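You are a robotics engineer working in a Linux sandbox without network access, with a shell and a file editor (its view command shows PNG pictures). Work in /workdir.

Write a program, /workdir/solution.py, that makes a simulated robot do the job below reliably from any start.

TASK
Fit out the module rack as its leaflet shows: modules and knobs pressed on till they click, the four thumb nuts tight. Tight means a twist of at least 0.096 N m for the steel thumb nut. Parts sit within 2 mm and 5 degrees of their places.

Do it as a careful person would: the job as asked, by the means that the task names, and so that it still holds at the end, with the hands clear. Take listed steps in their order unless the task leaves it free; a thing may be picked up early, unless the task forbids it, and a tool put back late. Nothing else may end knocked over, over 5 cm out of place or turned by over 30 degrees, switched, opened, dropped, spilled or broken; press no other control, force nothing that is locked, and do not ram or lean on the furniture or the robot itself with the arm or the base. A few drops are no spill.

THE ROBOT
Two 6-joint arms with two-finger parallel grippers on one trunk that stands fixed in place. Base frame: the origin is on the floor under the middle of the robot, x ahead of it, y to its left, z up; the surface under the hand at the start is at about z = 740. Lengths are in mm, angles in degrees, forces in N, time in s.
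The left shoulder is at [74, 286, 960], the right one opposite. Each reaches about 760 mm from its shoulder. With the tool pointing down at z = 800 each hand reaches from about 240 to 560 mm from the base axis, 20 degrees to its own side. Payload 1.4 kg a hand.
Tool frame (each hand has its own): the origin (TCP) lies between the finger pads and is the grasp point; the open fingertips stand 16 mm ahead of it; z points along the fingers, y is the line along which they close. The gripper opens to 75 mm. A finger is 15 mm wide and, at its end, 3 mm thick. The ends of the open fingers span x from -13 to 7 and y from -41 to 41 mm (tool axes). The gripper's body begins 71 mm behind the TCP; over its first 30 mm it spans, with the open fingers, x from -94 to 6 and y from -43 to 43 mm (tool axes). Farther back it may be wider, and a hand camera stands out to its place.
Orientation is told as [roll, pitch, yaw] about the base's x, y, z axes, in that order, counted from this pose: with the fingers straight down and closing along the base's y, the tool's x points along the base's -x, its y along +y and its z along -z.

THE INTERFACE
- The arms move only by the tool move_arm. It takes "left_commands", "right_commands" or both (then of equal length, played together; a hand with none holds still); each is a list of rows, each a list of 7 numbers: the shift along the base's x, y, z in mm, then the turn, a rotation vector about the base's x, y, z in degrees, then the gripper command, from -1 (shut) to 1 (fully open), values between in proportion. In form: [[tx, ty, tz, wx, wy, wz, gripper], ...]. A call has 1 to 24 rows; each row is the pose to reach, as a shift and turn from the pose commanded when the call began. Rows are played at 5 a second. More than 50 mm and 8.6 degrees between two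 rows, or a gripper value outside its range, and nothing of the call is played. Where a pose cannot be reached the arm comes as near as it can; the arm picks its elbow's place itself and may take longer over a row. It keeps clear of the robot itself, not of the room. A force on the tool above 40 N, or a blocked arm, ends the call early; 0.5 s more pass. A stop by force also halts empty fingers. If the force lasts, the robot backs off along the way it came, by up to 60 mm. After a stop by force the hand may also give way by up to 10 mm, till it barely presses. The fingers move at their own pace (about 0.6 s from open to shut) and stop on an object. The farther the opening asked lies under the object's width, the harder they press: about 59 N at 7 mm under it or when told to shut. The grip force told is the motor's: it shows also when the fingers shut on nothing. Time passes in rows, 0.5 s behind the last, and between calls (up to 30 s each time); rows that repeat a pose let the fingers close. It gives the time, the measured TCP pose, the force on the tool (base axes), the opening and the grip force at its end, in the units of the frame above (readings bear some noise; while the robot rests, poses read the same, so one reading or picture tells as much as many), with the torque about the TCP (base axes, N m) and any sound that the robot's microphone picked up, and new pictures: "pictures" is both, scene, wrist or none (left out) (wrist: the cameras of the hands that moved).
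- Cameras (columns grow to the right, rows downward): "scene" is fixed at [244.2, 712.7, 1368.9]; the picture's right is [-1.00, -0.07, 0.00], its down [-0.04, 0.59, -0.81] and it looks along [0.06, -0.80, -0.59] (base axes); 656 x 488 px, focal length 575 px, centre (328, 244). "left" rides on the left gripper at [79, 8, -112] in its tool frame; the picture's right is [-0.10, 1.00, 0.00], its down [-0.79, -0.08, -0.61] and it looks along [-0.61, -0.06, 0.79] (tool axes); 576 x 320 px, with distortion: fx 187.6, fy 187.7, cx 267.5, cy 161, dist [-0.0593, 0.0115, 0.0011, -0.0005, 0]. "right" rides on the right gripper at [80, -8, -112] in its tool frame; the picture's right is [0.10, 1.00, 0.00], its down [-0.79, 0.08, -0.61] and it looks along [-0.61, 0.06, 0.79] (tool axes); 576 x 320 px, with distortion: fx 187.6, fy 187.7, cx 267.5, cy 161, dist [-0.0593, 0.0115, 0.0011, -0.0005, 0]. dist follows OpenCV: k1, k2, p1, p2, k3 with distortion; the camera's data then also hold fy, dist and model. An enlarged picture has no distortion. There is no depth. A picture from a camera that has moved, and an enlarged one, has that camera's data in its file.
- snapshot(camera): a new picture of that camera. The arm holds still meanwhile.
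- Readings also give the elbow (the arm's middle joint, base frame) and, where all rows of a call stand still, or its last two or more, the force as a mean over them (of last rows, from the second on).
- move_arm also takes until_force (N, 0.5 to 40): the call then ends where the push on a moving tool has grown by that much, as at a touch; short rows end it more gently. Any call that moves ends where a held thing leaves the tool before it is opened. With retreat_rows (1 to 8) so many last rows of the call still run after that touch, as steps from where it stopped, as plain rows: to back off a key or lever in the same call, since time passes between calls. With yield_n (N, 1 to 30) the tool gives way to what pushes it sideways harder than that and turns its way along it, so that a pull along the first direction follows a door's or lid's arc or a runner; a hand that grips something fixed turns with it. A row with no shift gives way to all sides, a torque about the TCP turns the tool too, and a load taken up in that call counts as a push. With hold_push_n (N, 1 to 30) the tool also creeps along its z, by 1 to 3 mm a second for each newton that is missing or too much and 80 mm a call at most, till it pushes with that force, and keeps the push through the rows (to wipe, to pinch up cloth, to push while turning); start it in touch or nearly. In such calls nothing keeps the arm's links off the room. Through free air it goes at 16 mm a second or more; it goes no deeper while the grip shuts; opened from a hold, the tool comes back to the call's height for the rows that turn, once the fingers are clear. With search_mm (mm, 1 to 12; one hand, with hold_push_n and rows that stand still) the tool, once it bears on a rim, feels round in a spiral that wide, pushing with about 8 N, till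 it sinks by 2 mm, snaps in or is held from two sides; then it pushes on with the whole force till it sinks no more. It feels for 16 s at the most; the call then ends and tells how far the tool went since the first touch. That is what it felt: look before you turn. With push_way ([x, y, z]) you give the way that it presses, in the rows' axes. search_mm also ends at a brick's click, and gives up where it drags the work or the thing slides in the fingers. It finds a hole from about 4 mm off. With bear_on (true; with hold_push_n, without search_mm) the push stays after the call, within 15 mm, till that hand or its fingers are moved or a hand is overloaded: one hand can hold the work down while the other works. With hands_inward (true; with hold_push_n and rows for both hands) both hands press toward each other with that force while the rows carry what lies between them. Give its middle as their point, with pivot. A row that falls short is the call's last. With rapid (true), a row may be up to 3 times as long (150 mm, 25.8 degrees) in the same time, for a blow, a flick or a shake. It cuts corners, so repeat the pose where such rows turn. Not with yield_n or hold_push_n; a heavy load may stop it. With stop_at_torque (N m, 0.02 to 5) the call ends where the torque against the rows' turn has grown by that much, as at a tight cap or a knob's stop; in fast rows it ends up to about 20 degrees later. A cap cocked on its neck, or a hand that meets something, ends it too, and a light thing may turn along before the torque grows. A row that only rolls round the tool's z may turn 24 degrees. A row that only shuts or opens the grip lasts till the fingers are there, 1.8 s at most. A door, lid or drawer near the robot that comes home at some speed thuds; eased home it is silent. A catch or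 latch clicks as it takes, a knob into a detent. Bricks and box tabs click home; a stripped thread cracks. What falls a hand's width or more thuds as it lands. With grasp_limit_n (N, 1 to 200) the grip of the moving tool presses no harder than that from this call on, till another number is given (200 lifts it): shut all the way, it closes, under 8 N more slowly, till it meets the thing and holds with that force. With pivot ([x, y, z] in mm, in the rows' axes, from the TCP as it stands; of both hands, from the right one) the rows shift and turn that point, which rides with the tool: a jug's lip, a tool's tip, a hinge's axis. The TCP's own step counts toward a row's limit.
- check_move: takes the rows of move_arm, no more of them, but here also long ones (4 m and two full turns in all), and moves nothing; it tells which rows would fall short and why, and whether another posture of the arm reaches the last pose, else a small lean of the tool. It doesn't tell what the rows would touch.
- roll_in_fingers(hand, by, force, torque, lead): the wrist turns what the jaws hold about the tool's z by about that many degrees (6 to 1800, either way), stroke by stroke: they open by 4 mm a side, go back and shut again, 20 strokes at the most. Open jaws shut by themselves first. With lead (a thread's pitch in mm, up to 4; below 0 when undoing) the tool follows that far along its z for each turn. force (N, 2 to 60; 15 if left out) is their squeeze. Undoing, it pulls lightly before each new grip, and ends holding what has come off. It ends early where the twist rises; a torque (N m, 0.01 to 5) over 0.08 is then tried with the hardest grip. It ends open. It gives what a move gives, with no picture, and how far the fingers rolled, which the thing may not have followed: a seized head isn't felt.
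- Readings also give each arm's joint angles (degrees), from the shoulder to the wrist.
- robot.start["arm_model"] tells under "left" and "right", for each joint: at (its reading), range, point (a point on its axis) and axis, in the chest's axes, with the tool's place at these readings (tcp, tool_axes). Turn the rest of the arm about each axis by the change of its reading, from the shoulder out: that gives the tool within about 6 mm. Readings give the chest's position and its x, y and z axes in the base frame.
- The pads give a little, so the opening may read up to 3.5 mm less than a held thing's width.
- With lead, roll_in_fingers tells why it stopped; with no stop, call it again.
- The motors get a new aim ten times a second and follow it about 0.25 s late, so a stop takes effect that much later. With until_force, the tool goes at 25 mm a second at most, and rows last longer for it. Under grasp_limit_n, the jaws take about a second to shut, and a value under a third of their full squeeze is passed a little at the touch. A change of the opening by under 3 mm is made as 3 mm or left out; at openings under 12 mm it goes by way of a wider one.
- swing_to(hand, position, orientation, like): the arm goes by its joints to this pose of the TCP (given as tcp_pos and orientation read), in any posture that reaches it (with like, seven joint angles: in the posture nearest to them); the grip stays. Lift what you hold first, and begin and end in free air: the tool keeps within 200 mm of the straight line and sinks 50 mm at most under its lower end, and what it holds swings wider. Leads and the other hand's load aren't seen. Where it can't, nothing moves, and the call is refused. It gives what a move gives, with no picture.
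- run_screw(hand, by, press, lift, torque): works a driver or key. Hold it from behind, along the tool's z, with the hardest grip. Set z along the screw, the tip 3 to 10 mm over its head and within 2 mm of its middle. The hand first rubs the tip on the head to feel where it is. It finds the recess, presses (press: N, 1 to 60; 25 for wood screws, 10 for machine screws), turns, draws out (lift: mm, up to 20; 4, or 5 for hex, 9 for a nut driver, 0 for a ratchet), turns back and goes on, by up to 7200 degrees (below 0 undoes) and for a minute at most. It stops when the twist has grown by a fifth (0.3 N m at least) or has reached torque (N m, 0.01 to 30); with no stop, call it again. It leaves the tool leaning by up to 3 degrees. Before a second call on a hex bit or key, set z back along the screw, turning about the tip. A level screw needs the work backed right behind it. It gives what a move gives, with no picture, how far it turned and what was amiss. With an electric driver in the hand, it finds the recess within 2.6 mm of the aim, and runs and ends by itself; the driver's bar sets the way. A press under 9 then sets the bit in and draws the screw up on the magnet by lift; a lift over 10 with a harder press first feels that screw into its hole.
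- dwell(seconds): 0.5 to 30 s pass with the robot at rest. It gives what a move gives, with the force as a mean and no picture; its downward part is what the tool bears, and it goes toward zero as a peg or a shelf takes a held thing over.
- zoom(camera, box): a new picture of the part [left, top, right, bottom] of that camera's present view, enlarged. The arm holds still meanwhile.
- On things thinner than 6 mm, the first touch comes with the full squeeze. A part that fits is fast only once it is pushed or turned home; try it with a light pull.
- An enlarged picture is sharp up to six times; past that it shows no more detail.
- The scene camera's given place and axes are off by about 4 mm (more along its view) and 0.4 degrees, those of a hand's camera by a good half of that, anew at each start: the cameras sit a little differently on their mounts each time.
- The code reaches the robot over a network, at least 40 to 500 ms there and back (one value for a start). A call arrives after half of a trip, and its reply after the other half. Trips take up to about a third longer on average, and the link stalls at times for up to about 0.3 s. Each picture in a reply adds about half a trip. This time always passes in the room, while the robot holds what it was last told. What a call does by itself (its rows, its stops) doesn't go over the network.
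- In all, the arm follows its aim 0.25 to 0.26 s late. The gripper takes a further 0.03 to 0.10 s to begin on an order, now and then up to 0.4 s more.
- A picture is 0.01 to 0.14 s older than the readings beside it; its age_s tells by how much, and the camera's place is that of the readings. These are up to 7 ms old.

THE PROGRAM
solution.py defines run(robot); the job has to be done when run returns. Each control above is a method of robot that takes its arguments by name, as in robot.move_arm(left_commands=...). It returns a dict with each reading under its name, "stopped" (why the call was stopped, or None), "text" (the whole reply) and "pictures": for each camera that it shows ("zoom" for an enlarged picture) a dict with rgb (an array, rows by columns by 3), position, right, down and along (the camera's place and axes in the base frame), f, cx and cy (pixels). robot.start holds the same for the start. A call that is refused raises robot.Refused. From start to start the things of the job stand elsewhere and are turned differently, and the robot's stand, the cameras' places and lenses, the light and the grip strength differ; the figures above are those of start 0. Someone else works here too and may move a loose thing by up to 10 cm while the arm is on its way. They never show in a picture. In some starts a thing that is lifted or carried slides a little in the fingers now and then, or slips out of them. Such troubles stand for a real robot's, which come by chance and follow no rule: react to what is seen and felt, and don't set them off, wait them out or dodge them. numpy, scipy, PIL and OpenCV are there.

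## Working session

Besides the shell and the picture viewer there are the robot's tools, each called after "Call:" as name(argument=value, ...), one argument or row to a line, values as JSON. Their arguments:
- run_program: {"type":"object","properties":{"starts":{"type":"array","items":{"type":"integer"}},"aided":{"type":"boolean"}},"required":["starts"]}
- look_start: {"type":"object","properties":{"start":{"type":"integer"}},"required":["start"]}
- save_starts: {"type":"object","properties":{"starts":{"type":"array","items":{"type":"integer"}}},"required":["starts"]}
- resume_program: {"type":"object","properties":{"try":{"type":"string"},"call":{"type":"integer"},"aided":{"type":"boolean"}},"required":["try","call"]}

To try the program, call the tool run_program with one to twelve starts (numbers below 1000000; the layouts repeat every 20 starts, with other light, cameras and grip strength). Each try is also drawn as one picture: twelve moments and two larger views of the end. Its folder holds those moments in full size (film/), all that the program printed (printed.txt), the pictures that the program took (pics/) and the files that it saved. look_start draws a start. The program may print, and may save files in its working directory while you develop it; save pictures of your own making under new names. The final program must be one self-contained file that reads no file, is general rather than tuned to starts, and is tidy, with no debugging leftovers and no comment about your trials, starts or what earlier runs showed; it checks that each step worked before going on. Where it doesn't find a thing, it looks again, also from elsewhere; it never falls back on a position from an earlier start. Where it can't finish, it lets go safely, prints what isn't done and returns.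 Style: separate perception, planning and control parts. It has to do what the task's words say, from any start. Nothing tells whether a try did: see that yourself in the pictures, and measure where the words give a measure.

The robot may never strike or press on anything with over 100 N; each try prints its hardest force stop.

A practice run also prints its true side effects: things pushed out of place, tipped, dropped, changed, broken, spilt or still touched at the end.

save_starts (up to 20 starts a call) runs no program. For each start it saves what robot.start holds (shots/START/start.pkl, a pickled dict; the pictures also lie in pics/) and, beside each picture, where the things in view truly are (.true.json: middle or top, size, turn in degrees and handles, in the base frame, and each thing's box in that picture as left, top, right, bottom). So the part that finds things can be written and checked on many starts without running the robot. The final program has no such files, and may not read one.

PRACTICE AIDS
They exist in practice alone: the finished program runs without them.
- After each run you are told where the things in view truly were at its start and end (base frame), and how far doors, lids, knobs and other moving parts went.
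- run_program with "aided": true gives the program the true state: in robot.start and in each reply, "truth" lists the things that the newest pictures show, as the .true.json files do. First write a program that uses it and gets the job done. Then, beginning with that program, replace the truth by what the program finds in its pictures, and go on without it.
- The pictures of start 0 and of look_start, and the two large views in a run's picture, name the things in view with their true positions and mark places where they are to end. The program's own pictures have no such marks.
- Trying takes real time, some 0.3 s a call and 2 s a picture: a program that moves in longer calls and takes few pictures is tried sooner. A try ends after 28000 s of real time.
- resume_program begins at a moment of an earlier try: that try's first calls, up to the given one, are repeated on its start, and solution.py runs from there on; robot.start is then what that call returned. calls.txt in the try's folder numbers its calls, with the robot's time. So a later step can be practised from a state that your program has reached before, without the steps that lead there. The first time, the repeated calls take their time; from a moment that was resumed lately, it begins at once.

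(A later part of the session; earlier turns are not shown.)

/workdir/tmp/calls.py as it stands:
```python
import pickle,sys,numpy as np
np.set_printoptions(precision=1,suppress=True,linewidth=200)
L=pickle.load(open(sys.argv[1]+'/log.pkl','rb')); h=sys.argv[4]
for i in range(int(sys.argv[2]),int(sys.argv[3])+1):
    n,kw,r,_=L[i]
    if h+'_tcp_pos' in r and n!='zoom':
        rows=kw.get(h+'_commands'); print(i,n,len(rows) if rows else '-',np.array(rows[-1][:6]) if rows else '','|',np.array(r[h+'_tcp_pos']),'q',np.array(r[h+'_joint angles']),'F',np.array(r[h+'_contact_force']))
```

```bash
cd /workdir; sed -n 985,1050p runs/036_start310/calls.txt | cut -c1-200
```

```text
985 2317.7 s move_arm
986 2320.3 s move_arm
987 2322.0 s move_arm
988 2324.6 s move_arm
989 2326.3 s move_arm
990 2328.8 s move_arm
991 2330.6 s move_arm
992 2332.5 s move_arm
993 2332.8 s zoom
994 2336.1 s move_arm
995 2337.9 s move_arm
996 2340.4 s move_arm
997 2342.2 s move_arm
998 2344.7 s move_arm
999 2346.5 s move_arm
1000 2349.1 s move_arm
1001 2350.8 s move_arm
1002 2353.4 s move_arm
1003 2355.1 s move_arm
1004 2357.5 s move_arm
1005 2359.2 s move_arm
1006 2361.6 s move_arm
1007 2363.3 s move_arm
1008 2365.3 s move_arm
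1009 2365.5 s zoom
1010 2368.7 s move_arm
1011 2371.1 s move_arm
1012 2373.6 s move_arm
1013 2375.3 s move_arm
1014 2375.6 s zoom
1015 2378.8 s move_arm
1016 2379.0 s zoom
1017 2382.2 s move_arm
1018 2387.2 s move_arm
1019 2387.4 s zoom
1020 2390.9 s move_arm
1021 2391.2 s zoom
1022 2395.0 s move_arm
1023 2398.5 s move_arm
1024 2400.3 s move_arm
1025 2403.1 s move_arm
1026 2405.2 s move_arm
1027 2410.8 s move_arm
1028 2412.8 s move_arm
1029 2418.1 s move_arm
1030 2418.4 s snapshot
1031 2424.6 s move_arm
1032 2424.9 s snapshot
1033 2429.8 s move_arm
1034 2430.1 s snapshot
1035 2435.3 s move_arm
1036 2435.6 s snapshot
1037 2442.5 s move_arm
1038 2442.8 s snapshot
1039 2449.8 s move_arm
1040 2450.0 s snapshot
1041 2456.3 s move_arm
1042 2456.6 s snapshot
1043 2463.0 s move_arm
1044 2463.2 s snapshot
1045 2468.8 s move_arm
1046 2469.1 s snapshot
1047 2474.6 s move_arm
1048 2474.9 s snapshot
1049 2481.4 s move_arm
1050 2481.8 s snapshot
```

```bash
cd /workdir; grep -n "shifted in the fingers" runs/036_start310/trace.txt | head; head -c 600 runs/036_start310/trace.txt; cat src/p9_job.py
```

```text
1122:[1014] PRINT Setback: the blue small knob has shifted in the fingers.
[0]   find_rack False 0.57 [551.5 -27.2 762.1] cpu 1.55
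[3]   find_rack True 0.67 [544.8 -17.5 728.8] cpu 0.22
[3]     see l f188 cam [ 0.1  0.2 -0.6  0.1 -0.2 -0.1] R0.68
[4]     see l f346 cam [ 1.   4.2  0.2 -0.2  0.2  0.1] R0.75 B0.49
[6]   find_rack True 0.71 [564.7 -27.  746.5] cpu 0.23
[6]     see l f188 cam [-0.   0.3  0.3  0.1 -0.  -0. ] R0.73 B0.40
[7]     see l f347 cam [ 0.5  0.9 -0.4 -0.1 -0.  -0.1] R0.81 B0.48
[9]   find_rack True 0.71 [569.9 -28.  752.7] cpu 0.24
[9]     see l f188 cam [-0.1  0.4 -0.1 -0.   0.2  0.1] R0.71 B0.72
[10]     see l f350 cam [ 0.3 -0.7  0.9  0.2  0.1 

# ======================================================================================================
# Control: handling the parts
# ======================================================================================================

def closeness(thing):
    """How many times a picture of a thing between the fingers is enlarged."""
    return 4 if thing.round else 2


def squared_up(thing, grasp):
    """The pose in the tool of a thing that the pads have just centred and squared up."""
    planned, now = grasp.held[:3, :3], thing.local[:3, :3]
    swing = rotvec(turn_onto(planned[:, 2], now[:, 2]) if thing.round else now @ planned.T)[1]
    return pose(carry(thing.local, grasp.centre) * [1, 0, 1], rot(swing * EY) @ planned) @ pose(-grasp.centre)


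class Handler:
    """Takes loose parts up and sets them down."""

    LIGHT_GRIP = 12.0       # N; a hard squeeze would shoot a round part out from between the fingertips

    def __init__(self, world, scout):
        self.world, self.scout = world, scout
        self.grasp, self.origin = None, None        # how the last part was taken up, and from which pose

    def pick(self, thing, grasp):
        """Takes a part up in a pinch, which squares it up between the pads."""
        world, arm = self.world, self.reach_for(thing, grasp)
        self.close_on(arm, thing, grasp, 3.5, Arm.FULL_GRIP)
        local = squared_up(thing, grasp)
        world.put(thing, local, spread((1.0, 0.4, 0.8), (0.7, 1.5, 0.7), local[:3, :3] @ grasp.centre), arm.hand)
        self.scout.look(arm, world.middle(thing), closeness(thing))
        arm.rise()
        self.check_hold(arm, thing)
        return arm

    def snatch(self, thing, grasp):
        """Brings a part to a free place in a grip that holds by friction alone."""
        arm = self.reach_for(thing, grasp)
        self.close_on(arm, thing, grasp, grasp.width / 2, self.LIGHT_GRIP if thing.round else Arm.FULL_GRIP)
        self.world.loosen(thing, 1.5, 5)
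        self.scout.track(arm, thing, self.world.middle(thing), closeness(thing))
        self.empty_hands()

    def reach_for(self, thing, grasp):
        """Brings the open fingers down round a part."""
        world, scout = self.world, self.scout
        on_thing = inverse(world.pose(thing)) @ grasp.tool

        def tool(height=0.0):
            return raised(world.pose(thing) @ on_thing, height)

        thing.misses.append(grasp.tool)
        arm = scout.use(grasp.hand)
        arm.rise()
        arm.open_to(grasp.opening)
        arm.travel(arm.above(tool()))
        scout.confirm(arm, thing, 3 if thing.round else 2)
        arm.go(tool(HOVER))
        scout.confirm(arm, thing, closeness(thing))
        arm.settle(tool(HOVER), 2.0, 1)
        scout.album, aim = [], np.zeros(3)
        for rise in (HOVER, 10, 10, 10):
            arm.dip(shifted(tool(), aim), rise, 1.0)
            miss = (arm.pose - tool())[:3, 3]
            if miss[2] > 15:
                thing.sure = False
                raise Setback(f"something keeps the fingers from the {thing}")
            if np.linalg.norm(miss[:2]) < 2.8 and -3 < miss[2] < 1.8:
                break
            aim = np.clip(aim - 0.7 * miss, -3, 3)
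        return arm

    def close_on(self, arm, thing, grasp, leeway, force):
        world = self.world
        self.grasp, self.origin = grasp, world.pose(thing)
        arm.work_fingers(0.0, 5 if force == Arm.FULL_GRIP else 9, force)
        if abs(arm.opening - grasp.width) > leeway:
            thing.sure = False
            arm.work_fingers(grasp.opening)
            raise Setback(f"the fingers did not close on the {thing} as planned")
        thing.misses, thing.fallen = thing.misses[:-1], False
        world.hand_over(thing, arm.hand)

    def check_hold(self, arm, thing, point=None, times=None):
        """Looks at a held thing, and at what lies round a point; it has to sit in the fingers much as planned."""
        if arm.opening < self.grasp.width / 2:
            raise Setback(f"the {thing} has slipped out")
        self.scout.track(arm, thing, self.world.middle(thing) if point is None else point, times or closeness(thing))
        planned, now = self.grasp.held, thing.local
        turn = angle_between(planned[:3, 2], now[:3, 2]) if thing.round else np.linalg.norm(twist_to(planned, now)[3:])
        if turn > 12 * DEG or np.linalg.norm(carry(now, self.grasp.centre) - carry(planned, self.grasp.centre)) > 10:
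            raise Setback(f"the {thing} has shifted in the fingers")

    def set_down(self, arm, thing, target):
        world = self.world

        def tool(height=0.0):
            return shifted(target, height * EZ) @ inverse(thing.local)

        arm.travel(arm.above(tool()))
        self.scout.track(arm, thing, (world.middle(thing) + target[:3, 3]) / 2, 2)
        arm.go(tool(16))
        self.scout.track(arm, thing, world.middle(thing), closeness(thing))
        for depth in (3.0, 6.0):
            arm.dip(tool(), 10, depth)
            if (arm.pose - tool())[2, 3] < 2.0:
                break
        arm.work_fingers(arm.opening + RELEASE[False])
        world.hand_over(thing, None)
        thing.sure, self.scout.refuted = False, []
        arm.rise()

    def draw_rack(self, hand, tool, length):
        """Pinches a wall of the rack and slides it so far toward the robot."""
        world, arm, rack = self.world, self.scout.use(hand), self.world.rack
        on_rack = inverse(world.pose(rack)) @ tool
        arm.rise()
        arm.open_to(LOOKING_WIDTH)
        arm.travel(arm.above(tool))
        self.scout.look(arm, world.middle(rack), 2)
        arm.go(shifted(world.pose(rack) @ on_rack, HOVER * EZ))
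        arm.settle(world.pose(rack) @ on_rack, 2.0, 2)
        arm.work_fingers(0.0, 5)
        start = arm.pose
        try:
            arm.drag(-world.site[:3, 0], length)
            arm.go(arm.pose, free=False)
        finally:
            arm.work_fingers(LOOKING_WIDTH)
            rack.local = shifted(rack.local, (arm.pose - start)[:3, 3] * [1, 1, 0])
            world.loosen(rack, (5, 5, 0), (0, 0, 3))
            self.scout.album = []
            self.scout.calibrate(hand, 2)

    def empty_hands(self):
        """Takes the hands up, and sets down at a free place what they still hold."""
        world = self.world
        for hand, arm in self.scout.arms.items():
            thing = world.held(hand)
            arm.rise()
            if thing and arm.opening < self.grasp.width / 2:
                self.scout.note_fall(thing)
            elif thing:
                self.scout.track(arm, thing, world.middle(thing), closeness(thing))
                planner, grasp = Planner(world, thing, None, hand), self.grasp._replace(held=thing.local)
                move = planner.aside([grasp]) or planner.as_taken(grasp, self.origin[:3, :3])
                self.set_down(arm, thing, move.target if move else self.origin)


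class HoleOdds:
    """Where a hole may lie round the place at which it is seen, given the landings that missed it."""

    GRID = level_shifts(3.5, 0.35)[:, :2]
    CAPTURE, SCATTER = 0.7, 0.7

    def __init__(self):
        squares = (self.GRID ** 2).sum(1)
        self.odds = np.exp(-0.5 * squares / 0.7 ** 2) + 0.07 * np.exp(-0.5 * squares / 1.8 ** 2)

    def missed(self, landing):
        self.odds *= 1 - 0.7 * np.exp(-(np.linalg.norm(self.GRID - landing, axis=1) / self.CAPTURE) ** 4)

    def best_aim(self):
        squares = ((self.GRID[:, None] - self.GRID) ** 2).sum(2)
        return self.GRID[(np.exp(-0.5 * squares / self.SCATTER ** 2) @ self.odds).argmax()]


class Mounting:
    """Puts one held part on its seat. The arm is too coarse to hit it at once, so it taps till the part sinks in."""

    RISE, DEPTH, TAPS = 6.0, 7.0, 45

    def __init__(self, handler, arm, thing, seat, target):
        self.handler, self.world, self.arm, self.thing, self.seat = handler, handler.world, arm, thing, seat
        turn = self.world.pose(seat.base)[:3, :3].T @ target[:3, :3]
        self.local = seat.local @ pose(R=rots(2, np.arctan2(turn[1, 0], turn[0, 0]) * thing.round))

    def seated(self):
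        return self.world.pose(self.seat.base) @ self.local

    def tool(self, height, offset=(0.0, 0.0)):
        """The pose of the tool that holds the part so high over its seat, and so far beside it."""
        return shifted(self.seated(), (*offset, height)) @ inverse(self.thing.local)

    def gap(self):
        return (self.world.pose(self.thing) - self.seated())[:3, 3]

    def look(self, times=None):
        mouth = self.seated()[:3, 3] + self.seat.entry * EZ
        self.handler.check_hold(self.arm, self.thing, (mouth + self.world.middle(self.thing)) / 2, times)
        if self.seat.base.doubts > 1:
            raise Setback(f"the {self.seat.base} is not where it was last seen")

    def press(self, height, *forces):
        self.arm.press(self.tool(height), self.seated()[:3, 3] + height * EZ, *forces)

    def carry_out(self):
        """Leaves the part on its seat; tells whether it clicked home."""
        arm, thing, entry = self.arm, self.thing, self.seat.entry
        arm.travel(arm.above(self.tool(entry)))
        self.look(2)
        arm.go(self.tool(entry + 14))
        self.look()
        arm.go(self.tool(entry + self.RISE))
        self.look()
        arm.clicked()
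        self.tap_in()
        try:
            return thing.kind != "nut" and push_till_click(arm, self.tool(0.0), self.seated()[:3, 3], thing)
        finally:
            height = max(self.gap()[2], 0.0)
            self.world.put(thing, shifted(self.local, height * EZ), spread((0.3, 0.3, 1.5), 0.2), self.seat.base)
            arm.work_fingers(arm.opening + RELEASE[True])

    def find_level(self):
        """The height at which a round part stands on its shaft or stud, felt by setting it down beside the hole."""
        beside = 3.5 * unit(self.arm.pose[:2, 1])
        for offset in (beside, -beside, 1.5 * beside):
            self.arm.dip(self.tool(self.seat.entry, offset), self.RISE, self.DEPTH)
            if 1.8 < np.linalg.norm(self.gap()[:2]) < 7:
                break
        self.world.felt(self.thing, self.seat.base, self.gap()[2] - self.seat.entry + 0.3)
        return self.look_again(self.gap()[2])

    def look_again(self, level):
        """Lifts the part off a level for another look; returns that level as it is then reckoned."""
        self.arm.go(self.tool(level + self.RISE))
        before = self.gap()[2]
        self.look()
        change = self.gap()[2] - before
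        return level + change if abs(change) < 1.5 else level

    def tap_in(self):
        arm, thing = self.arm, self.thing
        levels = [self.find_level() if thing.round else self.seat.entry]
        hole, drift = HoleOdds(), np.zeros(2)
        for tap in range(1, self.TAPS + 1):
            aim, level = hole.best_aim(), np.median(levels[-3:])
            arm.dip(self.tool(level, aim - drift), self.RISE, self.DEPTH if thing.round else 18.0)
            landing, height = self.gap()[:2], self.gap()[2]
            if level - height > (1.5 if thing.round else 6.0) and self.goes_on(level):
                return
            hole.missed(landing)
            drift = np.clip(drift + max(1 / (tap + 1), 0.25) * (landing - aim), -4, 4)
            if not thing.round:
                self.look_again(level)
            elif height > level + 3 or tap % 14 == 0:
                self.look_again(max(height, level))
                levels = [self.find_level()]
            elif tap % 7 == 0:
                levels = [self.look_again(level)]
            elif height > level - 1.5:
                levels.append(height)
        raise Setback(f"the {thing} does not find its seat")

    def goes_on(self, level):
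        """Whether the part, having sunk a little, goes on down under a light push."""
        if self.thing.kind == "module":
            self.arm.go(self.tool(4.0), 6.0, free=False)
            self.press(4.0, 4.0)
            return self.gap()[2] < 7.5
        if self.thing.kind != "nut":
            self.press(level - self.seat.entry + 3.0, 3.0)
            return level - self.gap()[2] > 5.5
        if level - self.gap()[2] < 2.5:
            self.press(level - 3.5, 3.0)
        if level - self.gap()[2] < 2.5:
            return False
        self.start_thread()
        return level - self.gap()[2] > 2.7

    def start_thread(self):
        """Turns a nut that has sunk on its stud, pushing lightly, as far as the hand can."""
        arm, world = self.arm, self.world
        centre, start = pose(world.pose(self.thing)[:3, 3]), self.tool(self.gap()[2], self.gap()[:2])
        tools = centre @ poses_of(0.0, rots(2, -np.arange(6, 151, 6) * DEG)) @ inverse(centre) @ start
        costs = crowded(effort(world, arm.hand, tools, 20), world, terrain_of(world), arm.hand, tools, STROKE_OPENING)
        count = np.argmin(np.append(np.isfinite(costs), False))
        arm.follow([arm.joints_at(shifted(T, -5 * EZ)) for T in tools[:count]], free=False)
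        arm.press(arm.pose, centre[:3, 3], 1.0)


def push_till_click(arm, tool, point, thing):
    """Presses at a point of a part ever harder, taking the load off each time; tells whether it clicked."""
    with contextlib.suppress(Setback):          # an arm that stops has given all it can, and takes the load off itself
        for force in (14, 20, 26, 31) if thing.round else (21, 26, 31):
            arm.press(tool, point, force, 0.0)
            if arm.clicked():
                return True
    return arm.clicked()


class Finisher:
    """Checks the parts that sit on their seats, and pushes home those that have not clicked."""

    def __init__(self, world, scout):
        self.world, self.scout = world, scout

    def height(self, arm, thing, seat, times):
        """How high a part is seen to sit over its seat."""
        world = self.world
        world.loosen(thing, (0, 0, 0.6), 0)
        if self.scout.look(arm, world.middle(thing), times)[1].get(thing, 1.0) < POOR_MATCH:
            thing.doubts += 1
        return thing.local[2, 3] - seat.local[2, 3]

    def inspect(self, arm, thing, seat, clicked):
        """Takes the hand off a part that it has pressed on, and sees whether that is home."""
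        arm.go(shifted(arm.pose, 24 * EZ), 7.0)
        self.world.loosen(self.world.rack, (0.5, 0.5, 0), (0, 0, 0.2))
        height = self.height(arm, thing, seat, closeness(thing))
        thing.fitted = clicked and not thing.doubts
        if thing.doubts and not clicked:
            self.world.forget(thing)
        return height

    def push(self, thing, seat):
        """Pushes a part home with the shut fingertips."""
        world = self.world
        top = np.array([0.0 if thing.round else HANDLE_X, 0.0, thing.shape.high[2]])
        plan = plan_push(world, thing, carry(world.pose(thing), top))
        if plan is None:
            raise Setback(f"no finger gets at the {thing}")
        arm, on_thing = self.scout.use(plan[0]), inverse(world.pose(thing)) @ plan[1]
        arm.rise()
        arm.open_to(0.0)
        arm.travel(arm.above(plan[1]))
        self.height(arm, thing, seat, 2)
        arm.settle(shifted(world.pose(thing) @ on_thing, 10 * EZ), 1.5, 3)
        arm.dip(world.pose(thing) @ on_thing, 8, 4)
        clicked = push_till_click(arm, arm.pose, carry(arm.pose, FINGERTIP_Z * EZ), thing)
        arm.open_to(LOOKING_WIDTH)
        if self.inspect(arm, thing, seat, clicked) < 1.0 and thing.found:
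            thing.fitted = True


class Tightening:
    """Turns a nut that sits on its stud, stroke by stroke, till it is tight."""

    GRIP = 30.0             # N, while the nut runs freely
    TWIST = 0.18            # N m, at which the last stroke ends

    def __init__(self, finisher, nut, seat):
        self.finisher, self.world, self.nut, self.seat = finisher, finisher.world, nut, seat
        plan = plan_strokes(self.world, nut, seat)
        if plan is None:
            raise Setback("no hand can turn the thumb nut")
        self.arm, self.on_seat = finisher.scout.use(plan[0]), inverse(self.world.pose(seat.base) @ seat.local) @ plan[1]

    def tools(self, lift=0.0):
        """The tool poses of a stroke round the nut at its present height."""
        return pose(self.world.pose(self.nut)[:3, 3] + lift * EZ, self.world.pose(self.seat.base)[:3, :3]) @ self.on_seat

    def approach(self):
        arm = self.arm
        arm.rise()
        arm.open_to(STROKE_OPENING)
        arm.travel(arm.above(self.tools()[0]))
        arm.go(self.tools(20)[0])
        self.finisher.height(arm, self.nut, self.seat, 4)
        arm.settle(self.tools(20)[0], 2.0, 1)
        arm.go(self.tools()[0], 5.0)

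    def height(self):
        """Brings the open fingers round the nut, and sees how far it still has to go."""
        self.arm.settle(self.tools()[0], 3.0, 2)
        height = self.finisher.height(self.arm, self.nut, self.seat, 5)
        if self.nut.doubts > 3:
            self.world.forget(self.nut)
            raise Setback("the thumb nut is not on its stud")
        return height

    def turn(self, push, rows, **options):
        """Shuts the fingers and turns through one stroke, in so many rows for each of its steps."""
        arm = self.arm
        aside = pose((np.clip((inverse(self.tools()[0]) @ arm.pose)[0, 3], -3, 3), 0, 0))
        path = [arm.joints_at(T @ aside) for T in self.tools(-push)]
        arm.open_to(0.0)
        arm.follow([q for a, b in zip(path, path[1:]) for q in np.linspace(a, b, rows + 1)[1:]], 5, False, **options)

    def turn_back(self):
        self.arm.open_to(STROKE_OPENING)
        self.arm.follow([self.arm.joints_at(T) for T in self.tools()[::-1]], 3, grasp_limit_n=Arm.FULL_GRIP, rapid=True)

    def run_down(self):
        """Turns the nut in quick strokes till it has come down on its panel, or sinks no more."""
        heights, window = [self.height()], 1 + 42 // (len(self.on_seat) - 1)
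        while heights[-1] > 0.3 and (len(heights) <= window or heights[-1 - window] - heights[-1] > 0.5):
            self.turn(5.0 * (heights[-1] > 4), 1, grasp_limit_n=self.GRIP, rapid=True)
            self.turn_back()
            heights.append(self.height())

    def pull_tight(self):
        """Makes a slow stroke with the hardest grip; tells whether the full twist stopped it at once."""
        arm, start = self.arm, self.arm.pose
        try:
            self.turn(0.0, 3, grasp_limit_n=Arm.FULL_GRIP, stop_at_torque=self.TWIST)
        except Setback:
            tight = "torque" in str(arm.reply["stopped"]) and abs(twist_to(start, arm.pose)[5]) < 30 * DEG
            arm.work_fingers(STROKE_OPENING)
            self.approach()
            return tight
        self.turn_back()
        return False

    def carry_out(self):
        """The nut counts as tight once it has withstood the full twist twice on end, down on its panel."""
        self.approach()
        self.run_down()
        withstood = 0
        for _ in range(7):
            withstood = withstood + 1 if self.pull_tight() else 0
            height = self.height()
            if withstood == 2:
                self.nut.fitted = height < 1.2
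                return


# ======================================================================================================
# The job
# ======================================================================================================

# The leaflet's steps; each names the parts that it puts on, by kind and by the colour of their module.
STEPS = [[("module", "red"), ("module", "blue")], [("module", "yellow"), ("module", "green")],
         *([(kind, colour) for colour in COLOURS] for kind in ("nut", "large", "small"))]


def attempt(action):
    """Tells whether an action went through without a setback."""
    try:
        action()
    except Setback as setback:
        print(f"Setback: {setback}.")
        return False
    return True


class Job:
    ROUNDS, TRIES = 2, 12

    def __init__(self, robot):
        start = robot.start
        self.world = World({hand: inverse(tool_reading(start, hand)) @ camera_pose(start["pictures"][hand]) for hand in HANDS})
        self.scout = Scout(self.world, {hand: Arm(robot, self.world, hand) for hand in HANDS})
        self.handler, self.finisher = Handler(self.world, self.scout), Finisher(self.world, self.scout)
        self.scene, self.done = start["pictures"]["scene"], set()

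    def carry_out(self):
        for action in (lambda: self.scout.prepare(self.scene), self.scout.take_stock):
            if not any(attempt(action) for _ in range(3)):
                return
        if any(cramped(self.world, thing) for thing in self.world.parts):
            self.open_gap()
        for step in STEPS:
            for _, item in itertools.product(range(self.ROUNDS), step):
                if item not in self.done and self.fit(*item):
                    self.done.add(item)
            if not self.done.issuperset(step):
                return

    def open_gap(self):
        """Makes room behind the empty rack: clears the board before it, and draws it forward."""
        world, handler = self.world, self.handler
        for thing in world.parts * 2:
            if before_rack(world, thing):
                attempt(lambda: self.put_aside(thing, carry(world.site, (-30, 0, 0)), 165))
                attempt(handler.empty_hands)
        for _ in range(3):
            plan, length = plan_drawing(world), RACK_SHIFT + (inverse(world.site) @ world.pose(world.rack))[0, 3]
            if plan and length > 9:
                attempt(lambda: handler.draw_rack(*plan, length))

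    def candidates(self, kind, colour):
        world = self.world
        if kind != "nut":
            return [thing for thing in world.parts if (thing.kind, thing.colour) == (kind, colour)]
        return [nut for nut in world.nuts if nut.parent is not world.rack or abs(nut.local[1, 3] - SLOT_Y[colour]) < 10]

    def fit(self, kind, colour):
        """Works on one part till it is home; tells whether that succeeded."""
        def next_move():
            self.handler.empty_hands()
            if self.world.rack.doubts > 1:
                self.scout.regain_bearings()
            thing = self.scout.locate(self.candidates(kind, colour))
            self.advance(thing, seat_of(self.world, thing, colour))

        for _ in range(self.TRIES):
            attempt(next_move)
            if any(thing.fitted for thing in self.candidates(kind, colour)):
                return True
        return False

    def advance(self, thing, seat):
        """Makes the next move with a part."""
        world, handler, finisher = self.world, self.handler, self.finisher
        if thing.parent is seat.base:
            return Tightening(finisher, thing, seat).carry_out() if thing.kind == "nut" else finisher.push(thing, seat)
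        move = Planner(world, thing, seat, self.scout.hand).next_move()
        if move is None:
            return self.make_room(thing, seat)
        snatch = plan_snatch(world, thing, move.grasp.cost)
        if snatch:
            handler.snatch(thing, snatch)
        elif move.final:
            arm = handler.pick(thing, move.grasp)
            clicked = Mounting(handler, arm, thing, seat, move.target).carry_out()
            finisher.inspect(arm, thing, seat, clicked)
        else:
            handler.set_down(handler.pick(thing, move.grasp), thing, move.target)

    def put_aside(self, thing, place, radius):
        """Moves a part to somewhere outside a circle; tells whether there was a way to."""
        keep_clear = Shape().cylinder(0, 0, radius, (0, 40), "any").done(30), pose((*place[:2], TABLE_Z))
        move = Planner(self.world, self.scout.locate([thing]), None, self.scout.hand, keep_clear=[keep_clear]).aside()
        if move:
            self.handler.set_down(self.handler.pick(thing, move.grasp), thing, move.target)
        return move is not None

    def make_room(self, thing, seat):
        """For a part that no hand can pinch: moves a neighbour out of its way, or else snatches the part away."""
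        world, place = self.world, self.world.middle(thing)
        neighbour = plan_clearing(world, thing, seat, self.scout.hand)
        if neighbour and self.put_aside(neighbour, place, 110):
            return
        snatch = plan_snatch(world, thing) if thing.found else None
        if snatch is None:
            self.scout.refuted.append(place)
            world.forget(thing)
            raise Setback(f"no hand can bring the {thing} to its place")
        self.handler.snatch(thing, snatch)

    def leave(self):
        """Lets go of everything, takes the hands away and tells what is not done."""
        for action in (self.handler.empty_hands, *(arm.park for arm in self.scout.arms.values())):
            attempt(action)
        missing = [f"{kind} ({colour})" for step in STEPS for kind, colour in step if (kind, colour) not in self.done]
        print(f"Not done: {', '.join(missing)}." if missing else "The rack is fitted out.")


def run(robot):
    job = Job(robot)
    try:
        job.carry_out()
    finally:
        job.leave()
```

```bash
cd /workdir; awk -F'[][]' '$2>=965 && $2<=1040' runs/036_start310/trace.txt | grep -v "verdict\|NOPLAN" | cut -c1-190 | head -90; python3 tmp/calls.py runs/036_start310 1005 1030 left 2>&1 | cut -c1-200 | head -60
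```

```text
[966]     see r f739 cam [-0.9  0.  -0.1 -0.1  0.1 -0. ] R0.83 B0.86 bm0.80 ym0.70 tn0.76 tn0.76 tn0.76 blk0.63 ylk0.60 glk0.62 bsk0.56 ysk0.86 held [-0.8  0.  -0.9  0.1 -0.7 -0.1]
[966]  PICKED blue small knob [-1.6 -0.2 -2.   0.2  0.2 -0.1] 2279.80
[968]     see r f356 cam [ 0.4 -0.3  0.8 -0.  -0.  -0.1] R0.76 B0.86 rm0.79 bm0.76 ym0.77 gm0.83 rlk0.80 blk0.78 rsk0.76 bsk0.66 held [-0.2  0.1 -0.1 -0.1 -0.8  0.1]
[969]    go [ 1.3  1.1  1.7  0.5 -0.6  0.2]
[970]     see r f737 cam [-0.1  0.7  0.1 -0.  -0.   0. ] R0.87 rm0.80 bm0.75 ym0.76 rsk0.73 bsk0.52 held [ 0.   0.   0.1 -0.  -0.3  0. ]
[970]     find_held 0.49 [ 0.1 -0.9  0.2 -0.9  0.4 -0. ]
[971]    go [ 1.7  0.1  3.7  0.1 -0.4  0. ]
[972]     see r f738 cam [-0.3  0.  -0.   0.  -0.1  0. ] R0.87 rm0.79 bm0.75 ym0.72 rsk0.72 bsk0.53 held [-0.   0.   0.  -0.  -0.1  0. ]
[972]     find_held 0.48 [-0.3  0.2  0.2 -0.1  0.4  0. ]
[973]    dip [ 1.2 -2.5 -1.7 -0.1 -0.2 -0.6] gap [-0.4  0.5 10. ] F[3.  1.  3.3] Mz 0.04 op 15.0
[974]    dip [-2.3  3.5 -5.7  0.1  0.1  0.2] gap [-0.6  0.5  5.9] F[0.4 1.2 2.6] Mz -0.07 op 14.8
[975]    dip [ 1.5 -4.7 -9.4 -0.   0.2 -0.5] gap [-1.1 -0.2  2.3] F[-9.4 -6.2  0.6] Mz 0.03 op 14.8
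[975]    felt -9.09
[976]    go [-5.8 -3.6 -5.5 -0.9  1.5 -0.1]
[977]     see r f739 cam [-0.1  0.1 -1.6 -0.1  0.  -0.1] rm0.78 bm0.68 ym0.75 blk0.68 rsk0.68 bsk0.28 held [ 0.2 -0.  -0.4 -0.  -0.   0. ]
[977]     find_held 0.38 [-0.4 -0.9 -0.6  2.7 -3.1 -0. ]
[978]    dip [-5.6 -3.6 -2.8 -0.8  1.1 -0.1] gap [-5.9 -3.8  5.3] F[5.7 2.6 7.9] Mz -0.02 op 14.8
[979]    press (3.0,) [-6.2 -3.9  5.4 -0.9  1.3 -0.1] gap [-6.5 -4.1  4.8] F[-4.  -3.2  5. ] Mz 0.0 op 14.8
[980]     ! {'heard': 'snap'}
[980]    dip [-8.6 -5.3 -3.3 -1.2  2.1 -0.2] gap [-6.1 -3.7  4.8] F[5.8 2.4 6.7] Mz 0.06 op 14.8
[981]    press (3.0,) [-6.2 -3.8  4.1 -0.8  1.5 -0.2] gap [-6.5 -4.   3.5] F[5.1 2.8 7.1] Mz -0.02 op 14.8
[982]    dip [-9.9 -6.7 -3.6 -1.2  2.2 -0.2] gap [-6.4 -3.9  4.4] F[-9.9 -5.8  3.4] Mz 0.0 op 14.8
[983]    press (3.0,) [-6.4 -4.2  4.2 -0.8  1.3 -0.3] gap [-6.7 -4.4  3.6] F[5.6 2.6 7.9] Mz 0.06 op 14.8
[984]    dip [-9.7 -7.3 -3.4 -1.3  2.3 -0.3] gap [-6.2 -3.6  4.6] F[5.9 2.5 7.4] Mz 0.0 op 14.8
[985]    press (3.0,) [-6.6 -3.8  3.9 -1.   1.6 -0.3] gap [-6.9 -4.   3.2] F[-4.7 -1.2  6.1] Mz 0.01 op 14.8
[986]    dip [-9.9 -7.4 -3.5 -1.3  2.2 -0.3] gap [-6.4 -3.7  4.6] F[4.2 2.7 6.8] Mz 0.02 op 14.8
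[987]    press (3.0,) [-6.6 -4.1  3.9 -0.9  1.4 -0.4] gap [-6.9 -4.3  3.3] F[-0.9 -0.4  6.6] Mz 0.04 op 14.8
[988]    dip [-9.4 -7.3 -3.5 -1.5  2.6 -0.3] gap [-6.  -3.6  4.5] F[6.5 3.6 8. ] Mz -0.04 op 14.7
[989]    press (3.0,) [-6.7 -3.9  4.2 -0.9  1.4 -0.3] gap [-7.  -4.1  3.6] F[6.8 3.7 6.4] Mz -0.04 op 14.7
[990]    dip [-9.5 -7.3 -3.7 -1.5  2.5 -0.3] gap [-6.  -3.6  4.4] F[7.  2.1 7. ] Mz -0.08 op 14.7
[991]    press (3.0,) [-6.7 -4.   3.4 -0.9  1.3 -0.3] gap [-7.  -4.2  2.8] F[-6.3 -4.1  4.4] Mz -0.01 op 14.7
[992]    go [-6.3 -3.9 -9.1 -1.2  1.6 -0.1]
[993]     see r f740 cam [-0.8 -0.4 -0.3 -0.1  0.  -0.1] rm0.79 bm0.67 ym0.74 blk0.59 rsk0.71 bsk0.27 held [ 0.  0. -0. -0. -0.  0.]
[993]     find_held 0.39 [ 3.   2.1 -2.1  2.1 -2.5  0. ]
[994]    dip [-9.7 -7.8 -3.4 -1.5  2.4 -0.3] gap [-6.3 -4.1  4.1] F[5.9 2.4 7.3] Mz 0.01 op 14.6
[995]    press (3.0,) [-6.6 -4.2  4.5 -1.2  1.7 -0.3] gap [-6.9 -4.5  3.3] F[6.1 3.  5.9] Mz 0.02 op 14.6
[996]    dip [-9.4 -7.6 -3.1 -1.7  2.6 -0.3] gap [-6.  -4.   4.4] F[7.6 2.9 7.2] Mz 0.0 op 14.6
[997]    press (3.0,) [-6.5 -4.1  4.5 -1.   1.4 -0.3] gap [-6.8 -4.3  3.4] F[6.2 3.  6.8] Mz -0.01 op 14.6
[998]    dip [-9.3 -7.3 -3.  -1.6  2.4 -0.3] gap [-5.8 -3.7  4.5] F[6.1 1.8 7.5] Mz -0.02 op 14.6
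[999]    press (3.0,) [-6.2 -3.9  4.5 -1.1  1.4 -0.3] gap [-6.5 -4.2  3.3] F[5.8 2.7 6.5] Mz 0.02 op 14.6
[1000]    dip [-9.1 -7.4 -3.  -1.6  2.4 -0.3] gap [-5.6 -3.7  4.5] F[5.3 1.3 7.4] Mz -0.07 op 14.6
[1001]    press (3.0,) [-5.8 -3.8  4.5 -1.1  1.4 -0.3] gap [-6.2 -4.   3.4] F[4.2 1.1 7.2] Mz 0.01 op 14.6
[1002]    dip [-9.3 -7.3 -3.  -1.5  2.3 -0.3] gap [-5.8 -3.7  4.5] F[ 1.5 -0.4  6.1] Mz 0.01 op 14.6
[1003]    press (3.0,) [-5.8 -3.6  4.6 -1.   1.3 -0.2] gap [-6.1 -3.8  3.5] F[4.5 3.5 6.9] Mz -0.03 op 14.7
[1004]    dip [-9.  -7.1 -2.9 -1.5  2.3 -0.2] gap [-5.5 -3.5  4.6] F[4.4 2.5 6.9] Mz 0.0 op 14.6
[1005]    press (3.0,) [-5.8 -3.5  4.7 -1.   1.4 -0.2] gap [-6.1 -3.7  3.5] F[5.6 3.  6.9] Mz -0.03 op 14.6
[1006]    dip [-9.  -6.7 -3.1 -1.4  2.4 -0.5] gap [-5.6 -3.   4.4] F[4.7 2.3 6.6] Mz 0.0 op 14.6
[1007]    press (3.0,) [-6.  -3.   4.5 -0.8  1.6 -0.4] gap [-6.4 -3.2  3.3] F[-1.1  0.1  5.2] Mz -0.03 op 14.6
[1008]    go [-6.1 -2.2 -7.8 -0.7  1.7 -0.2]
[1009]     see r f740 cam [-0.7 -1.2 -0.4 -0.1  0.1 -0.1] rm0.79 bm0.67 ym0.75 blk0.49 rsk0.72 bsk0.28 held [-0.  0.  0. -0. -0.  0.]
[1009]     find_held 0.41 [ 2.8  1.4 -2.2  1.4 -2.8 -0. ]
[1010]    dip [-4.1 -7.  -7.4 -0.7  1.5 -0.4] gap [-6.2 -4.1  4.2] F[8.5 3.8 5.1] Mz -0.06 op 14.6
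[1011]    dip [-7.5 -1.  -7.8 -0.6  1.9  0.2] gap [-6.3 -4.2  3.8] F[2.3 0.9 5.2] Mz -0.03 op 14.6
[1012]    dip [-2.7 -9.1 -7.5 -0.7  1.8 -0.8] gap [-5.6 -4.7  4.2] F[8.8 2.9 4.8] Mz 0.03 op 14.6
[1012]    felt -7.25
[1013]    go [-6.3 -5.2 -5.8 -0.7  1.8 -0.8]
[1014]     see r f740 cam [-0.6  0.5  0.4 -0.  -0.   0. ] rm0.79 bm0.60 ym0.75 blk0.64 rsk0.73 bsk0.16 held [ 0.1  0.   0.2 -0.   0.   0. ]
[1014]     find_held 0.38 [ 1.7  0.5 -7.7 -2.1  3.1  0. ]
[1014] PRINT Setback: the blue small knob has shifted in the fingers.
[1016]     see r f740 cam [ 0.1 -0.   0.2  0.1 -0.  -0. ] rm0.23 bm0.27 ym0.28 blk0.08 rsk0.42 bsk0.15 held [-0.  0.  0. -0.  0.  0.]
[1016]     find_held 0.41 [ 3.2  2.2 -8.6  1.9 -3.7 -0. ]
[1016]  PLAN blue small knob via cost 16.9/2.3 right w16/32 yaw-29 tilt37 roll0 -> [-202.    6.   12.] a0 yaw102 tilt36 roll0 cpu 0
[1018]     ! {'heard': 'pop'}
[1019]     see r f351 cam [-0.2  0.1 -0.  -0.   0.1  0.3] R0.02 B0.23 bsk0.34 gsk0.82 held [-0.6 -0.4 -0.4  0.4 -0.9 -0.4]
[1019]     find_held 0.44 [ -0.1  -1.6 -12.2  -9.5   0.3  -0.6]
[1019]     see r f351 cam [-0.  0.  0. -0. -0.  0.] R0.03 B0.22 bsk0.50 gsk0.82 held [ 0.3 -0.   0.2 -0.7  1.5  0.6]
[1020]    go [ 6.  25.3 35.9  6.9 -1.1  1.6]
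[1021]     see r f739 cam [-0. -0.  0. -0.  0. -0.] B0.17 bsk0.30 gsk0.05 held [ 0.  0.  0.  0. -0. -0.]
[1021]     find_held 0.45 [ -0.3  -0.8  -4.  -10.6   0.7  -0.5]
[1021]     see r f739 cam [-0. -0.  0. -0.  0. -0.] B0.17 bsk0.53 gsk0.05 held [ 0.1  0.3 -0.1 -0.7  1.1  0.9]
[1022]     ! {'heard': 'pop'}
[1022]    dip [ 7.2 26.4 45.4  9.7 -3.3  4.2] F[-4.4  2.2 22.5] Mz -0.24 op 14.8
[1023]    dip [ 7.3 26.4 45.3  9.9 -3.4  4.4] F[-5.   0.5 22.5] Mz -0.07 op 14.7
[1024]    fingers F[-0.1  2.8 21.2] Mz 0.45 op 32.4 moved [7.  2.6 2.5]
[1025]  SET blue small knob 2403.10
[1030]   find_rack True 0.06 [599.1  17.5 735.5] cpu 0.54
[1030]   find_rack False 0.14 [ 675.6 -244.6  745.3] cpu 2.19
[1032]   find_rack True 0.08 [575.9 -49.2 743.8] cpu 0.57
[1032]   find_rack False 0.20 [412.3  24.8 764. ] cpu 2.26
[1034]   find_rack True 0.07 [573.9  -0.4 758.8] cpu 0.59
[1034]   find_rack False 0.32 [402.6  86.2 740.9] cpu 2.38
[1036]   find_rack True 0.08 [567.5  -1.8 758.7] cpu 0.54
[1036]   find_rack False 0.22 [374.4  -2.9 743.5] cpu 2.30
[1038]   find_rack True 0.10 [589.4  45.  757.4] cpu 0.54
[1038]   find_rack False 0.22 [383.1 -59.4 749. ] cpu 2.75
[1040]   find_rack True 0.07 [600.  -33.9 741.3] cpu 0.65
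[1040]   find_rack False 0.21 [364.7   3.7 758. ] cpu 2.98
1005 move_arm -  | [ 179.5  408.3 1058. ] q [-42.4 -25.4   0.  105.1  84.3  89.7  -0.5] F [0.7 0.2 0.2]
1006 move_arm -  | [ 179.5  408.3 1058. ] q [-42.4 -25.4   0.  105.1  84.3  89.7  -0.5] F [ 0.1 -0.3  0.4]
1007 move_arm -  | [ 179.5  408.2 1058. ] q [-42.4 -25.4   0.  105.1  84.3  89.7  -0.5] F [-0.8  0.4 -0.3]
1008 move_arm -  | [ 179.5  408.2 1058. ] q [-42.4 -25.4   0.  105.1  84.3  89.7  -0.5] F [0.5 0.  0.2]
1010 move_arm -  | [ 179.5  408.2 1058. ] q [-42.4 -25.4   0.  105.1  84.3  89.7  -0.5] F [-0.6  0.8  0.5]
1011 move_arm -  | [ 179.4  408.2 1058. ] q [-42.4 -25.4   0.  105.1  84.3  89.7  -0.5] F [-0.5  0.5  0. ]
1012 move_arm -  | [ 179.4  408.2 1058. ] q [-42.4 -25.4   0.  105.1  84.3  89.7  -0.5] F [0.3 0.1 0.1]
1013 move_arm -  | [ 179.4  408.2 1058. ] q [-42.4 -25.4   0.  105.1  84.3  89.7  -0.5] F [0.  0.6 0.8]
1015 move_arm -  | [ 179.4  408.2 1058. ] q [-42.4 -25.4   0.  105.1  84.3  89.7  -0.5] F [ 0.6  0.1 -0.4]
1017 move_arm -  | [ 179.4  408.1 1058. ] q [-42.4 -25.4   0.  105.1  84.3  89.7  -0.5] F [1.  0.7 0.5]
1018 move_arm -  | [ 179.4  408.1 1058. ] q [-42.4 -25.4   0.  105.1  84.3  89.7  -0.5] F [ 0.3 -0.6  0.2]
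1020 move_arm -  | [ 179.4  408.1 1058. ] q [-42.4 -25.4   0.  105.1  84.3  89.7  -0.5] F [-0.4  0.1  1.5]
1022 move_arm -  | [ 179.3  408.1 1058. ] q [-42.4 -25.4   0.  105.1  84.3  89.7  -0.5] F [ 1.3 -0.4  0.5]
1023 move_arm -  | [ 179.3  408.1 1058. ] q [-42.4 -25.4   0.  105.1  84.3  89.7  -0.5] F [0.2 0.3 0.3]
1024 move_arm -  | [ 179.3  408.1 1058. ] q [-42.4 -25.4   0.  105.1  84.3  89.7  -0.5] F [ 0.1 -0.1  0.8]
1025 move_arm -  | [ 179.3  408.1 1058. ] q [-42.4 -25.4   0.  105.1  84.3  89.7  -0.5] F [ 0.3 -0.2 -1. ]
1026 move_arm -  | [ 179.3  408.1 1058. ] q [-42.4 -25.4   0.  105.1  84.3  89.7  -0.5] F [ 0.5 -0.3 -0.2]
1027 move_arm -  | [ 179.3  408.  1058. ] q [-42.4 -25.4   0.  105.1  84.3  89.7  -0.5] F [1.1 0.3 1.1]
1028 move_arm -  | [ 179.3  408.  1058. ] q [-42.4 -25.4   0.  105.1  84.3  89.7  -0.5] F [0.5 0.2 0.3]
1029 move_arm 23 [ 238.9 -319.4  -33.     7.1   -8.   -22. ] | [ 416.1   90.2 1025.9] q [ 34.6  25.9   0.   61.9  77.5 111.6  50.9] F [-2.8  3.4 -1.7]
```

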